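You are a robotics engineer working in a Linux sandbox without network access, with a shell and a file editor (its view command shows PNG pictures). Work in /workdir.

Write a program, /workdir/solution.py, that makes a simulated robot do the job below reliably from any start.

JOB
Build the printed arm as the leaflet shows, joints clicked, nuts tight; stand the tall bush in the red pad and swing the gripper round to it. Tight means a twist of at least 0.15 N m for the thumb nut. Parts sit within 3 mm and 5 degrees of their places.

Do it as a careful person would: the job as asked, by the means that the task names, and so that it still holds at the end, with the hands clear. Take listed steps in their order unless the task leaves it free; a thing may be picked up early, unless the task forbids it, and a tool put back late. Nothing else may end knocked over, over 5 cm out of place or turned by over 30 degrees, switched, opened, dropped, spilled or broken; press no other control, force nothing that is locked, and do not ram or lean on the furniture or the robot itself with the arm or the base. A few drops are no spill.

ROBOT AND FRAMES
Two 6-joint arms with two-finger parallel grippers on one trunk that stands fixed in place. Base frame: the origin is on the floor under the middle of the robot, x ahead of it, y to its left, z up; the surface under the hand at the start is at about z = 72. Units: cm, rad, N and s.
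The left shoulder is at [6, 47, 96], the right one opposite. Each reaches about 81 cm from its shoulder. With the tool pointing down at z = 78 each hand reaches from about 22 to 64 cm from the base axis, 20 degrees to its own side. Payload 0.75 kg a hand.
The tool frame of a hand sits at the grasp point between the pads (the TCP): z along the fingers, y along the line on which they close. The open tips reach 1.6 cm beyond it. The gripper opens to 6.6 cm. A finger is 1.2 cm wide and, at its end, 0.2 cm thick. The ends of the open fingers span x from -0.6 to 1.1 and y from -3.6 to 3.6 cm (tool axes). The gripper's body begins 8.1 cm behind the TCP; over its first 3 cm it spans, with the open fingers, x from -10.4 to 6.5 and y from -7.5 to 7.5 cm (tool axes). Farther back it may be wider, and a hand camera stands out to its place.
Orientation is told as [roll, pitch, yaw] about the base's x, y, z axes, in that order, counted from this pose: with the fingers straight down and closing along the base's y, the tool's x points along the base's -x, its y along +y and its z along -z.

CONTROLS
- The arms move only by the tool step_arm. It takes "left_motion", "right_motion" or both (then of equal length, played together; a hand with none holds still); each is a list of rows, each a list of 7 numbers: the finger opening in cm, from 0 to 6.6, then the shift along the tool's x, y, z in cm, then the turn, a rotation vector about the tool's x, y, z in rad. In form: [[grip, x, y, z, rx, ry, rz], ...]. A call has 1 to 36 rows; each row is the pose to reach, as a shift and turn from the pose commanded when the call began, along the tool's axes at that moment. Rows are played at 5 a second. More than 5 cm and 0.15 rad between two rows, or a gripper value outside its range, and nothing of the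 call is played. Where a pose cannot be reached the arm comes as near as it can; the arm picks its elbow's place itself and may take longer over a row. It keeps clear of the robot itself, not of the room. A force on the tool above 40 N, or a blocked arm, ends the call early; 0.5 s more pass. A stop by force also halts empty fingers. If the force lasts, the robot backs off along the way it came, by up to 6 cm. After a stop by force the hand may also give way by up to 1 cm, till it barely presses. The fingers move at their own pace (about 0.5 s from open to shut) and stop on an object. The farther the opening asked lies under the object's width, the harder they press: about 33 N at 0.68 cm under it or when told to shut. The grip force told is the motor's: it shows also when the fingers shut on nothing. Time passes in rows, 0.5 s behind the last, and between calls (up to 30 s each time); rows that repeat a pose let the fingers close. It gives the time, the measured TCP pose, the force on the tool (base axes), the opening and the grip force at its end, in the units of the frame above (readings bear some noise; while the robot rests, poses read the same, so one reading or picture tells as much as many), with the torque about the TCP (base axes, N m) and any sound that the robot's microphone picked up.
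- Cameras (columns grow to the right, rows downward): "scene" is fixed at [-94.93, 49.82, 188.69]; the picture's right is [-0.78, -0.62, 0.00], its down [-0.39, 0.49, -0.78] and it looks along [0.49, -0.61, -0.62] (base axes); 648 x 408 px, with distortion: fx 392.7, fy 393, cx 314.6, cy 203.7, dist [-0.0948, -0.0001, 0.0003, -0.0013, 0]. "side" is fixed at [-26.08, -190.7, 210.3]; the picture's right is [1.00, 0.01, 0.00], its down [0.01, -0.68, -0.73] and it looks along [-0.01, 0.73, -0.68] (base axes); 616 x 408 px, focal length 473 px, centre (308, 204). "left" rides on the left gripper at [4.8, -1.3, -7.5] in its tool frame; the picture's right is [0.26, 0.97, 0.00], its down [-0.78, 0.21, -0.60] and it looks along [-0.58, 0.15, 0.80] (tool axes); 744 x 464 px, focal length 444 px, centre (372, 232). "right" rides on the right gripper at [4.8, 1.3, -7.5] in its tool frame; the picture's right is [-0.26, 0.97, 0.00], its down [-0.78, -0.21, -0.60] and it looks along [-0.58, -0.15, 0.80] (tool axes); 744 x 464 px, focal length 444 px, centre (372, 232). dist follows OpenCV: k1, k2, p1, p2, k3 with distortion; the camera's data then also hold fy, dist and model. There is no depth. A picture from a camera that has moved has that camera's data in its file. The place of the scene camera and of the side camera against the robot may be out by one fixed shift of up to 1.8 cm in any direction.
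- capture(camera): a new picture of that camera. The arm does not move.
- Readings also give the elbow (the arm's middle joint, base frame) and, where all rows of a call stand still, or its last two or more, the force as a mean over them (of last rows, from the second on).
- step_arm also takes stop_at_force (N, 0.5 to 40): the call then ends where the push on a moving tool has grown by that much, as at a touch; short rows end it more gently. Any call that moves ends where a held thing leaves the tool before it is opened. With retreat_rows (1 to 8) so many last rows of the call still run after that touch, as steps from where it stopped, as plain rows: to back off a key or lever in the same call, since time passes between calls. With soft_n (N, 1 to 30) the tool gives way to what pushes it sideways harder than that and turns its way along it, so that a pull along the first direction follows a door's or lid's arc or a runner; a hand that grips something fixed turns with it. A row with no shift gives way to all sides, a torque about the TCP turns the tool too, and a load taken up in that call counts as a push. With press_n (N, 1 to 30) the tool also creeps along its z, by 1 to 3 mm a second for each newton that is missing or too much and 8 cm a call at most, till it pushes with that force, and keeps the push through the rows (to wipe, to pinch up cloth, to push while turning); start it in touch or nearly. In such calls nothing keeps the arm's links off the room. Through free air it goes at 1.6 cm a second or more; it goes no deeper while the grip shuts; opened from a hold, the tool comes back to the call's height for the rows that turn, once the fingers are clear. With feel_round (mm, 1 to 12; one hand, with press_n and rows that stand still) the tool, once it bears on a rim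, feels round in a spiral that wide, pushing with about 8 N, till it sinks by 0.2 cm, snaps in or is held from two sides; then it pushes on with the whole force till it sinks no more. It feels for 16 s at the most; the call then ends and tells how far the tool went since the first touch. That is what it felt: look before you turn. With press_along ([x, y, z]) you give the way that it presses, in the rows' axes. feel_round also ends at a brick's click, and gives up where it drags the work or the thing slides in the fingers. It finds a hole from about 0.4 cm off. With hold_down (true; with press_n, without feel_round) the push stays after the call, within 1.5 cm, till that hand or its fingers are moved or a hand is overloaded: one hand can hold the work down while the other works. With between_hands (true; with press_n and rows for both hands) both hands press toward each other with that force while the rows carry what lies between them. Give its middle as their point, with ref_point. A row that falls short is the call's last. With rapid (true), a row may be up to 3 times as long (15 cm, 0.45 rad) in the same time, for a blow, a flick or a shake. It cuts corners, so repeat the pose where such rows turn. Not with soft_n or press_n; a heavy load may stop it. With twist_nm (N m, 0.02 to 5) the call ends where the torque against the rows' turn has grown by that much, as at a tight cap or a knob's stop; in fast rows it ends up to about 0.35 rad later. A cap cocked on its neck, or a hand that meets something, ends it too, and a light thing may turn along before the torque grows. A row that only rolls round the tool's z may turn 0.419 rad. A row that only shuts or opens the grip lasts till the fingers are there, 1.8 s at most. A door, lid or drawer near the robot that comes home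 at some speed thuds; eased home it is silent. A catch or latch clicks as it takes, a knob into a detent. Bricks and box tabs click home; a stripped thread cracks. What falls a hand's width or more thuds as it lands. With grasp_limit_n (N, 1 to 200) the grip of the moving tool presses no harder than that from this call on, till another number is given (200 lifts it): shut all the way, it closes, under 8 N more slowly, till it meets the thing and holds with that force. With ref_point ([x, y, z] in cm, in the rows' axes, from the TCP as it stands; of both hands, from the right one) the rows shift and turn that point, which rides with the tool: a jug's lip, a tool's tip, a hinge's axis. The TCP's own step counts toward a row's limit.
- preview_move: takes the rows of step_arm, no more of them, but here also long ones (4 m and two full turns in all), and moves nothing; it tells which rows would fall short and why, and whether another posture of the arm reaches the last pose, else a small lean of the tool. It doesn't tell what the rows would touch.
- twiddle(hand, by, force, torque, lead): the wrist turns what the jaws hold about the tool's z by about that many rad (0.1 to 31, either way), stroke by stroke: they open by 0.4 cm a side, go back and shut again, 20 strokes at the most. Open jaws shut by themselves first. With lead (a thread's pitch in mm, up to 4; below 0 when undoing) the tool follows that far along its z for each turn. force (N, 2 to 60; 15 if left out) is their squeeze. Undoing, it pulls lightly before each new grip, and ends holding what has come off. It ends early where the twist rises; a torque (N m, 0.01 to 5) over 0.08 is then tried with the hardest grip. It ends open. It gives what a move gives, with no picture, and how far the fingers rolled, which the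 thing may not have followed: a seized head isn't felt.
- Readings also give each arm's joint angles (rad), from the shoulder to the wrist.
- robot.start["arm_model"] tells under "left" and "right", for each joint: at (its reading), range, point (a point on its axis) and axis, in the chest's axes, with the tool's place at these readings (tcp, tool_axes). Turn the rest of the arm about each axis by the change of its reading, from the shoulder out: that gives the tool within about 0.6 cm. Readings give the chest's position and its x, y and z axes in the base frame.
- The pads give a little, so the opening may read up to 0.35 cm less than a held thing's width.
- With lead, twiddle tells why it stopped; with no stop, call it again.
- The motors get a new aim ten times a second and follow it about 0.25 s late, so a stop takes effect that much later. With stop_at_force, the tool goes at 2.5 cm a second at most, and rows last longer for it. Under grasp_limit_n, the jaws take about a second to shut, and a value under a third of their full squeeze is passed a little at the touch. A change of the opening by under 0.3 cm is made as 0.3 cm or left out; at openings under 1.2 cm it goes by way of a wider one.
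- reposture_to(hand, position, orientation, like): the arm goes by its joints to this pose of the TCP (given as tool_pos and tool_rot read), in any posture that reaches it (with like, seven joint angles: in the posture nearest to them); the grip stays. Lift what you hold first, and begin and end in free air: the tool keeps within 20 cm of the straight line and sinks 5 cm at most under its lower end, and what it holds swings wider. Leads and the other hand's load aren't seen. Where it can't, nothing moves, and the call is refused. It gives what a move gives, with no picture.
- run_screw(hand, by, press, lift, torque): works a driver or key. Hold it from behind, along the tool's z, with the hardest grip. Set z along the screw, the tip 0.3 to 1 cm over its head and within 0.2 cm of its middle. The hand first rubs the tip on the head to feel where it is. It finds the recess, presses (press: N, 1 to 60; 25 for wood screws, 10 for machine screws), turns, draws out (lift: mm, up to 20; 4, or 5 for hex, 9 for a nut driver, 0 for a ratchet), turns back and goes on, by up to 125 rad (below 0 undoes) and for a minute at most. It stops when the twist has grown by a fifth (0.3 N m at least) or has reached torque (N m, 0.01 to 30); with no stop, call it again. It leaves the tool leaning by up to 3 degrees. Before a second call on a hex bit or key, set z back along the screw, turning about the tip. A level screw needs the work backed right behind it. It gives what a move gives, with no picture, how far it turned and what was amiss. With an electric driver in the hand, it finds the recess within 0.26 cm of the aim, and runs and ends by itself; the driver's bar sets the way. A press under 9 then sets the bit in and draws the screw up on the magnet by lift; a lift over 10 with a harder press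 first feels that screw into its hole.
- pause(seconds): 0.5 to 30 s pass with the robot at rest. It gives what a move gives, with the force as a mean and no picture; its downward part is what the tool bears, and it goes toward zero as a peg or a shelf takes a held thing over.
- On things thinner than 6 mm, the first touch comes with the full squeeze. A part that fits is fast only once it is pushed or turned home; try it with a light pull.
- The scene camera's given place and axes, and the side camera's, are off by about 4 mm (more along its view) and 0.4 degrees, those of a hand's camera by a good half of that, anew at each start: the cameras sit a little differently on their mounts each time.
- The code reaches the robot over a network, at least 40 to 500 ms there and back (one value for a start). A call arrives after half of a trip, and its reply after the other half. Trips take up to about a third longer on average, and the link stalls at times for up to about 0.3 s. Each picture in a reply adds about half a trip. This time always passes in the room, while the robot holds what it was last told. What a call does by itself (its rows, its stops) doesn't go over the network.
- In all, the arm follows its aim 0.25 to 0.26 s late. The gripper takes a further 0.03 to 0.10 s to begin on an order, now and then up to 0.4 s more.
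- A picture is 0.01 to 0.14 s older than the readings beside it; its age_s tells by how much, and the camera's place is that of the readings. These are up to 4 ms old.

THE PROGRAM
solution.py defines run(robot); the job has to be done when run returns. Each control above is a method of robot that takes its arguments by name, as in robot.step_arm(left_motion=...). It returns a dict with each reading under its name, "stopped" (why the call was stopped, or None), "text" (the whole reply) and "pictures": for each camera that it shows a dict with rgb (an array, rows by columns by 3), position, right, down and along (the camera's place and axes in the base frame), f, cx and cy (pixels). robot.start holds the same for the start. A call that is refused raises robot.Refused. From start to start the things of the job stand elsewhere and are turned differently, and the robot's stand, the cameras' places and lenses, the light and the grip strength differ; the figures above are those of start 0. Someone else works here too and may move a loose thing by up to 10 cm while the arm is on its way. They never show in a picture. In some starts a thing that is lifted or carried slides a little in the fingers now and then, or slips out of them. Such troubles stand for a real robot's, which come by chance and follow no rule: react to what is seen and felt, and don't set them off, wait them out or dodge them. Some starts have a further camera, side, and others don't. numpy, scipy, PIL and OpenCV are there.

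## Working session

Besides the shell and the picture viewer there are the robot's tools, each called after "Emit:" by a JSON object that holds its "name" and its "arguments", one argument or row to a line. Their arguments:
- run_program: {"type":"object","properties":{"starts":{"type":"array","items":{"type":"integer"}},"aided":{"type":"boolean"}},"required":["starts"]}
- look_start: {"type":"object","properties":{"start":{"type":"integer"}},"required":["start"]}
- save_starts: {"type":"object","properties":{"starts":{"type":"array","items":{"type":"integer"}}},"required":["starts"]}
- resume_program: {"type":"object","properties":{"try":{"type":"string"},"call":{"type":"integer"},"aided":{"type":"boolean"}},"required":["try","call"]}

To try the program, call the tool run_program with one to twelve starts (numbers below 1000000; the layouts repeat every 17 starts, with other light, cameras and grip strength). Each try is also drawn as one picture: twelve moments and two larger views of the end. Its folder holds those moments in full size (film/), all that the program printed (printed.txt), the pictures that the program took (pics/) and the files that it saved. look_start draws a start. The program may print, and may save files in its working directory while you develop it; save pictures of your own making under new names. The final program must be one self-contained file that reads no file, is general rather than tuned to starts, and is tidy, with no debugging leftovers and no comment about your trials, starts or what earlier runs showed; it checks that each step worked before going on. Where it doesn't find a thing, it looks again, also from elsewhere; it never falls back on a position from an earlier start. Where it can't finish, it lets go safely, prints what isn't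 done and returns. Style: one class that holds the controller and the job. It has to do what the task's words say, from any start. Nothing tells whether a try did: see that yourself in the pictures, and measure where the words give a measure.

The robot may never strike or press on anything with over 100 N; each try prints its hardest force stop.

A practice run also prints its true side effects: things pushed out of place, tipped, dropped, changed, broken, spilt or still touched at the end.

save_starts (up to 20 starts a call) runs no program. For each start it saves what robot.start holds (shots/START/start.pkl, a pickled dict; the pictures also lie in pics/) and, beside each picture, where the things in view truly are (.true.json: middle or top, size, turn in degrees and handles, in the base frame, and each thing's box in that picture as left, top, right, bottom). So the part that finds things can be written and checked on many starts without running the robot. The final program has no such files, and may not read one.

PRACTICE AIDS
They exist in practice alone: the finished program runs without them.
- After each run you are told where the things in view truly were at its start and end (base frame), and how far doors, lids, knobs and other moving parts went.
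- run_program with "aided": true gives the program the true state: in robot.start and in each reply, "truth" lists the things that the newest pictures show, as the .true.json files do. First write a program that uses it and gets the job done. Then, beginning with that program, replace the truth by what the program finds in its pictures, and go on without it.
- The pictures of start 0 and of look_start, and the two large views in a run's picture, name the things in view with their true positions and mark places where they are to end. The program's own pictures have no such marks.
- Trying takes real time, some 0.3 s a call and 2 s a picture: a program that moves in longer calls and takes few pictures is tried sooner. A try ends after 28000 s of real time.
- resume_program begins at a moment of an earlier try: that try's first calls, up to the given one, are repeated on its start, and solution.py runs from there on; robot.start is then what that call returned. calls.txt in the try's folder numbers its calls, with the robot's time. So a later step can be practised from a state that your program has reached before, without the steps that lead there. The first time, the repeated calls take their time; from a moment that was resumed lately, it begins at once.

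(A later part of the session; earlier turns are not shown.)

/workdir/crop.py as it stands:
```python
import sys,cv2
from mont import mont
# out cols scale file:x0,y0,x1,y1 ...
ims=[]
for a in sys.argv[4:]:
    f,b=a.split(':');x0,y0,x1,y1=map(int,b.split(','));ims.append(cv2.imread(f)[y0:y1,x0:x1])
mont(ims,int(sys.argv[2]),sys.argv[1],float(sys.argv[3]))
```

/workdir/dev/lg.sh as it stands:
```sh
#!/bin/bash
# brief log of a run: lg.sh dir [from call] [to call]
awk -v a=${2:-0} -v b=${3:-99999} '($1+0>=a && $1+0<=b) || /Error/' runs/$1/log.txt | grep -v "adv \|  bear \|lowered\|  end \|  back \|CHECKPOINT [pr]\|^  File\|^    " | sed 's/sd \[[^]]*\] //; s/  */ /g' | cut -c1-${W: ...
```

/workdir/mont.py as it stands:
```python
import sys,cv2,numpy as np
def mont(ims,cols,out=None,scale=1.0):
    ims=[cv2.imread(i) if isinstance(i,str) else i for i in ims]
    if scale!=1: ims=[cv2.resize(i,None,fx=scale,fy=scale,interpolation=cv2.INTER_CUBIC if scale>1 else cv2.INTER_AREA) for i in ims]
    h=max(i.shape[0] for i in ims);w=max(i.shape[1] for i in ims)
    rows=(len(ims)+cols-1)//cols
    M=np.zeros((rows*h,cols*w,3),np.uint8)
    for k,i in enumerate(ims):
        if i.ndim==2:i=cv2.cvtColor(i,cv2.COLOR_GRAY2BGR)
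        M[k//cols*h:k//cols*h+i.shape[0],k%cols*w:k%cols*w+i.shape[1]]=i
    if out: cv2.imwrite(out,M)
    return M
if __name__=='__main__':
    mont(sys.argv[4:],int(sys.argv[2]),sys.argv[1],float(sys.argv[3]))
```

```bash
cd /workdir; for s in 1 4 5 8; do echo "== $s"; dev/lg.sh 025_start$s | awk '/plan bracket/{p=1} p' | grep -v "above" | tail -32; done
```

```text
== 1
158 223 plan bracket left to table 7.1 w1.2 t35 r0 
171 243 picked open 1.14 inhand [ 0.1 0.3 0.7 0.1 -0.1 -0.2]
183 257 looked [ 0.5 -0.3 -0.2 0.2 -0.1 -0.4] hub -0.6 [49.6, 19.6, 75.7] y-61.0 t0
187 262 released [ 2.1 -0.8 -0. 0. -0. -0.3] hub -0.6 [49.7, 19.4, 75.6] y-61.0 t0
187 262 plan bracket left to column 2.9 w5.2 t48 r0 
200 282 picked open 5.15 inhand [ 0.4 0.1 0.6 -0.1 0.4 0.2]
224 314 looked [ 0. 1.1 0.4 0.2 -0.3 0.9] hub -0.1 [53.1, 0.7, 97.1] y-73.0 t0
228 323 ! step_arm heard: snap ['heard']
230 323 looked [-0.3 0.6 -0.4 0.4 -0.2 0.8] hub -0.1 [53.0, 0.7, 97.1] y-73.0 t0
235 330 released [ 0.2 0.6 -0.3 0.2 -0. 0.7] hub 0.0 [53.1, 0.7, 97.0] y-73.0 t0
235 330 CHECKPOINT step 5 real 258
235 330 Traceback (most recent call last):
RuntimeError: no way to hold the motor

== 4
== 5
106 154 plan bracket left to table 9.1 w0.5 t48 r0 
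119 172 picked open 0.45 inhand [-0.6 -0.1 -0.4 -0.1 0.4 -0. ]
131 187 looked [ 0.1 -0.3 0.3 0.1 -0.1 -0.2] hub -0.5 [49.6, 19.9, 75.7] y0.0 t0
135 191 released [-0.2 -1.9 0. 0. -0. -0.4] hub -0.5 [49.6, 19.8, 75.6] y0.0 t0
135 191 plan bracket left to column 2.8 w5.2 t48 r0 
147 204 picked open 5.15 inhand [ 0.4 -0. -0.3 -0.4 0.8 0.7]
166 234 looked [-0. 0.4 0.7 -0. -0.3 0.2] hub -0.7 [53.0, 0.8, 97.1] y-74.0 t1
171 243 ! step_arm heard: snap ['heard']
173 243 looked [-0.3 0.9 -0.3 0.3 0.2 -0.3] hub -0.8 [53.0, 0.7, 97.0] y-74.0 t0
178 249 released [-0.1 0.6 -0.1 0.4 0.4 -0.1] hub -0.7 [53.1, 0.7, 97.0] y-74.0 t0
178 249 CHECKPOINT step 5 real 210
178 249 Traceback (most recent call last):
RuntimeError: no way to hold the motor

== 8
149 232 looked [-0.4 0.1 0.8 -0.2 -0.8 0.4] hub -0.5 [53.0, 0.8, 97.1] y-75.0 t1
152 240 ! step_arm heard: snap ['heard']
154 240 looked [-0.9 0.4 -0.2 -0.1 -0.6 0.3] hub -0.8 [53.0, 0.8, 97.1] y-75.0 t1
159 246 released [-0.2 0.6 -0.3 0.1 0. 0.2] hub -0.7 [53.0, 0.7, 97.0] y-75.0 t0
159 246 CHECKPOINT step 5 real 187
159 246 plan motor right to bracket 3.7 w1.6 t42 r0 
171 269 ! step_arm stopped in row 5 (right hand): the held thing left the tool; the commanded pose is now the measured one ['stopped in row 5 (right h
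171 269 PICK FAILED motor lost True open 0.00
173 272 plan motor right to bracket 3.7 w1.6 t42 r0 
175 277 PICK FAILED motor lost True open 6.58
190 301 plan motor left to table 7.2 w3.7 t0 r0 
205 324 picked open 3.61 inhand [ 0.1 0.7 0.4 0.1 0.4 -0.3]
218 341 looked [-0.9 0.2 0.6 -0.2 -0.4 -0.1] hub -0.6 [39.8, 7.8, 73.8] y0.0 t89
222 346 released [-1.6 -0.4 0.1 -0.1 -0.1 -0.5] hub -0.6 [39.8, 7.8, 73.9] y0.0 t89
222 346 plan motor right to bracket 3.6 w1.6 t55 r0 
235 366 picked open 1.51 inhand [ 0. 0.3 -3.4 -12.6 1.9 0.1]
257 404 looked [ 2.3 -0.9 27.7 -0.4 0.8 1. ] hub -1.7 [53.6, 0.7, 99.1] y-83.0 t73
265 418 ! step_arm stopped in row 1 (right hand): the held thing left the tool; the commanded pose is now the measured one ['stopped in row 1 (right h
267 418 looked [ 5.9 -4.6 -36.1 -5.2 -1.3 -1.5] hub -0.8 [52.5, 0.4, 90.0] y-76.0 t0
272 423 released [ 4.8 -4.4 -37.7 -5.5 -1.3 -1.4] hub -0.8 [52.5, 0.4, 90.0] y-76.0 t0
272 423 CHECKPOINT step 6 real 309
272 423 plan clamp left to bracket 3.1 w2.2 t48 r0 
285 449 picked open 2.05 inhand [-1.1 -0. 0.5 0.4 -0.1 -0.2]
310 485 looked [ 2.2 0.6 12.3 0. 0.9 -0.1] hub -0.6 [53.3, 0.8, 100.7] y-75.0 t1
329 510 looked [ 2.2 0.5 12. 0.1 0.8 0.3] hub -0.4 [53.3, 0.8, 100.7] y-75.0 t1
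349 536 looked [ 1.8 -0.3 12. 0.3 0.7 0.3] hub -0.4 [53.4, 0.8, 100.7] y-75.0 t1
368 561 looked [ 2.5 0.1 11.9 0.3 0.6 0.4] hub -0.3 [53.4, 0.9, 100.7] y-74.0 t1
385 584 looked [ 2.2 0.4 12.2 0.3 0.8 0.1] hub -0.3 [53.3, 0.9, 100.7] y-75.0 t1
405 610 looked [ 1.5 -0.1 12.1 -0. 0.9 0.2] hub -0.2 [53.4, 0.8, 100.7] y-74.0 t1
407 615 Traceback (most recent call last):
RuntimeError: the clamp doesn't go on
```

```bash
cd /workdir && tail -12 runs/025_start4/log.txt | cut -c1-150; grep -v "adv " runs/025_start8/log.txt | awk '$1>=235 && $1<=272' | cut -c1-170; ls runs/025_start8/ov | awk -F. '$1>230 && $1<300' | tr '\n' ' '
```

```text
  File "solution.py", line 1495, in insert
    if not self.bring(task):
           ~~~~~~~~~~^^^^^^
  File "solution.py", line 1838, in _bring
    r=ArmBuilder.bring(s,task)
  File "solution.py", line 1490, in bring
    self.travel(task.hand, hover)
    ~~~~~~~~~~~^^^^^^^^^^^^^^^^^^
  File "solution.py", line 1177, in travel
    raise RuntimeError(f"the {hand} arm was stopped on its way")
RuntimeError: the left arm was stopped on its way

235 366   picked  open 1.51 inhand [  0.    0.3  -3.4 -12.6   1.9   0.1]
235 366 CHECKPOINT picked motor
241 379   above [  0.1  -1.8  43.3 -24.7   2.4  -1. ] sd [0.1 0.2 0.2 0.2 0.3 0.2] hub -0.3 [53.3, 0.7, 100.4] y-78.0 t65
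251 398   lowered [ 1.5  0.5 32.  -0.  -0.3 -0. ] 
252 399   bear 2 [ 1.4  0.4 31.7 -0.1  0.2 -0. ] F [2. 2. 6.]
253 401   bear 5 [ 2.8 -0.5 27.7 -0.7  0.7 -0.3] F [0. 2. 9.]
254 402   bear 5 [ 2.7  0.  27.3 -0.5  0.6 -0.2] F [ 0.  0. 13.]
255 404   bear 10 [ 2.9  0.3 26.9 -0.4  0.5 -0.3] F [ -6. -11.  18.]
257 404   looked [ 2.3 -0.9 27.7 -0.4  0.8  1. ] sd [0.3 0.6 0.7 1.8 0.7 0.6] hub -1.7 [53.6, 0.7, 99.1] y-83.0 t73
259 410   bear 10 [ 2.5 -0.3 26.  -0.6  0.6 -0.1] F [ 1. -1. 18.]
260 411   bear 10 [ 2.4 -0.1 24.  -0.7  0.5 -0. ] F [ 0.  1. 17.]
261 412   bear 10 [-0.1 -1.7 12.1 -1.6 -0.7  0.2] F [ 0. -1. 14.]
262 414   bear 10 [ 0.1 -1.8 10.9 -1.  -0.3  0.1] F [-3. -4. 19.]
263 415   bear 10 [ 0.2 -1.8 10.4 -0.8 -0.2  0. ] F [-1. -1. 19.]
264 416   bear 15 [  3.1  -3.3 -18.5  -3.7  -0.7  -0.6] F [-0.  0.  1.]
265 418    ! step_arm stopped in row 1 (right hand): the held thing left the tool; the commanded pose is now the measured one ['stopped in row 1 (right hand)']
265 418   bear 15 [  6.2  -4.7 -36.1  -5.5  -1.3  -0.9] F [ 0. -0.  1.]
267 418   looked [  5.9  -4.6 -36.1  -5.2  -1.3  -1.5] sd [0.4 0.8 0.9 2.4 0.9 0.9] hub -0.8 [52.5, 0.4, 90.0] y-76.0 t0
272 423   released [  4.8  -4.4 -37.7  -5.5  -1.3  -1.4] sd [0.7 0.9 1.4 2.7 1.4 1.4] hub -0.8 [52.5, 0.4, 90.0] y-76.0 t0
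272 423 CHECKPOINT released motor
272 423 CHECKPOINT step 6 real 309
272 423   plan clamp left to bracket 3.1 w2.2 t48 r0  
0235.jpg 0237.jpg 0239.jpg 0240.jpg 0241.jpg 0256.jpg 0257.jpg 0266.jpg 0267.jpg 0271.jpg 0272.jpg 0275.jpg 0277.jpg 0285.jpg 0287.jpg 0289.jpg 0294.jpg 0295.jpg 
```

```bash
cd /workdir && o=runs/025_start8/ov; python mont.py v/a.png 3 0.42 $o/0235.jpg $o/0239.jpg $o/0241.jpg $o/0256.jpg $o/0257.jpg $o/0266.jpg $o/0271.jpg $o/0289.jpg $o/0295.jpg; tail -30 runs/025_start4/log.txt | grep -v "^  File\|^    " | cut -c1-200
```

```text
26 48   plan foot left to hub 3.4 w4.5 t48 r0  
30 55      adv 17.1 [-1.01 -1.54  1.09] rest [ -1.  -9.   1. -17.  -1.  18.]
31 57      adv 13.6 [-0.56 -0.65  0.4 ] rest [  0. -10.  -0.  -4.   1.   9.]
32 58      adv 10.5 [-0.17 -0.1   0.02] rest [  0. -10.   1.  -8.   1.  11.]
33 59      adv 8.1 [ 0.27 -1.03  1.17] rest [ -3. -12.  -1.  -8.  -2.   7.]
34 60      adv 5.6 [-0.15  0.29 -0.36] rest [ -4. -10.   0. -14.  -4.  10.]
35 62      adv 2.4 [-0.09 -0.07  0.03] rest [ -5. -12.   2. -17.  -8.  11.]
36 63      adv 0.4 [-0.97  0.59 -1.04] rest [-1. -7. -4.  3.  1. -3.]
39 66   picked  open 4.46 inhand [-0.   0.1 -0.8 -0.3 -0.2 -0.2]
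39 66 CHECKPOINT picked foot
40 69    ! step_arm heard: thud | stopped in row 7 (left hand): the held thing left the tool; the commanded pose is now the measured one ['heard', 'stopped in row 7 (left hand)']
40 69 Traceback (most recent call last):
RuntimeError: the left arm was stopped on its way
```

View /workdir/v/a.png

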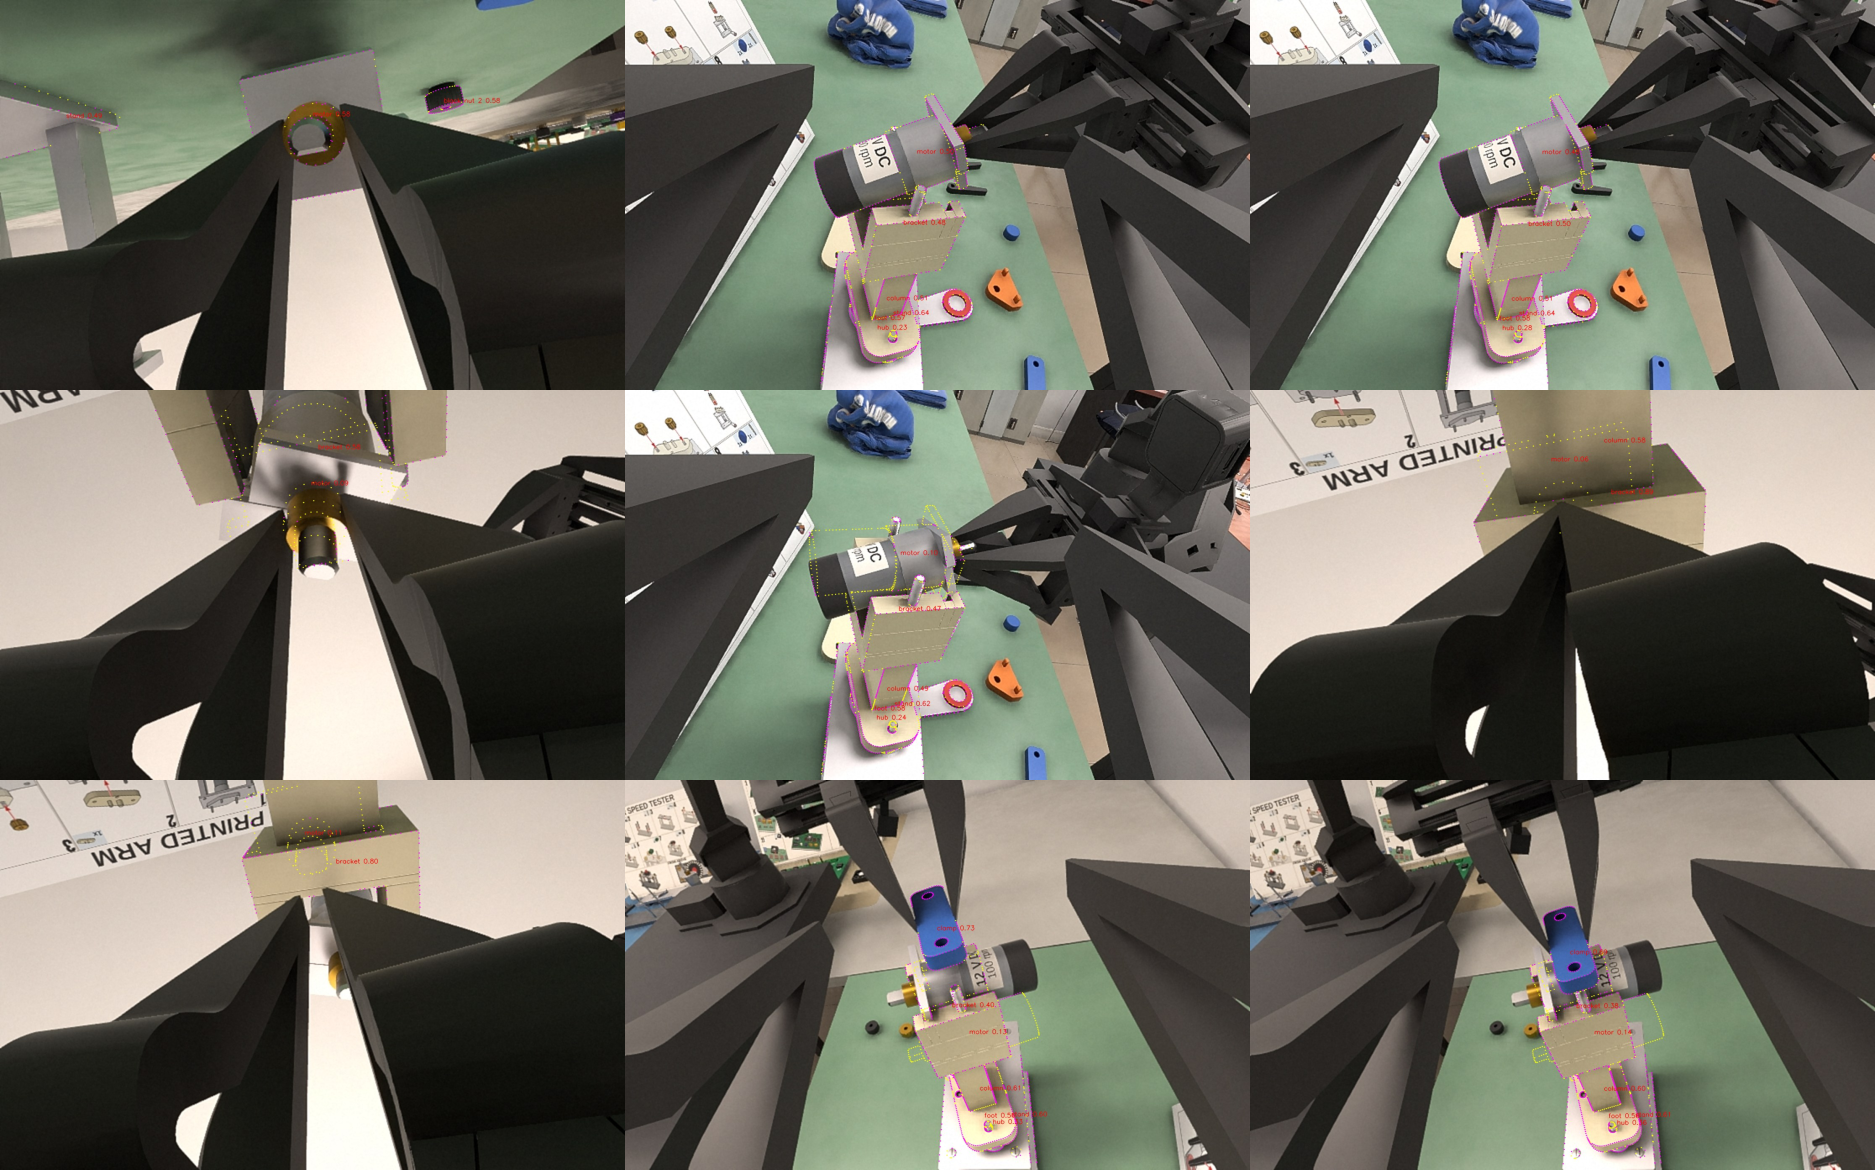

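```bash
cd /workdir && grep -H "bracket" runs/025_start*/fits.txt runs/024_start*/fits.txt | sed 's/:/ /' | awk '{for(i=1;i<=NF;i++) if($i=="bracket" && substr($(i+2),2)+0>290) print $1,$2,$3,$(i+1),$(i+2)}' | sort -k4 -r | head -14; o=runs/025_start8/ov; python crop.py v/a.png 3 2.0 $o/0239.jpg:520,360,900,640 $o/0257.jpg:500,380,880,660 $o/0256.jpg:420,0,1100,330
```

```text
runs/024_start2/fits.txt 25 left 0.63 n348
runs/024_start2/fits.txt 21 left 0.60 n360
runs/024_start2/fits.txt 23 left 0.58 n360
runs/025_start5/fits.txt 25 left 0.58 n331
runs/024_start7/fits.txt 25 left 0.55 n353
runs/025_start8/fits.txt 21 left 0.55 n352
runs/024_start7/fits.txt 85 left 0.55 n312
runs/025_start8/fits.txt 23 left 0.54 n356
runs/025_start1/fits.txt 235 right 0.54 n347
runs/025_start5/fits.txt 178 right 0.54 n335
runs/024_start7/fits.txt 75 left 0.54 n313
runs/025_start4/fits.txt 25 left 0.53 n341
runs/024_start4/fits.txt 25 left 0.53 n338
runs/024_start1/fits.txt 21 left 0.52 n359
```

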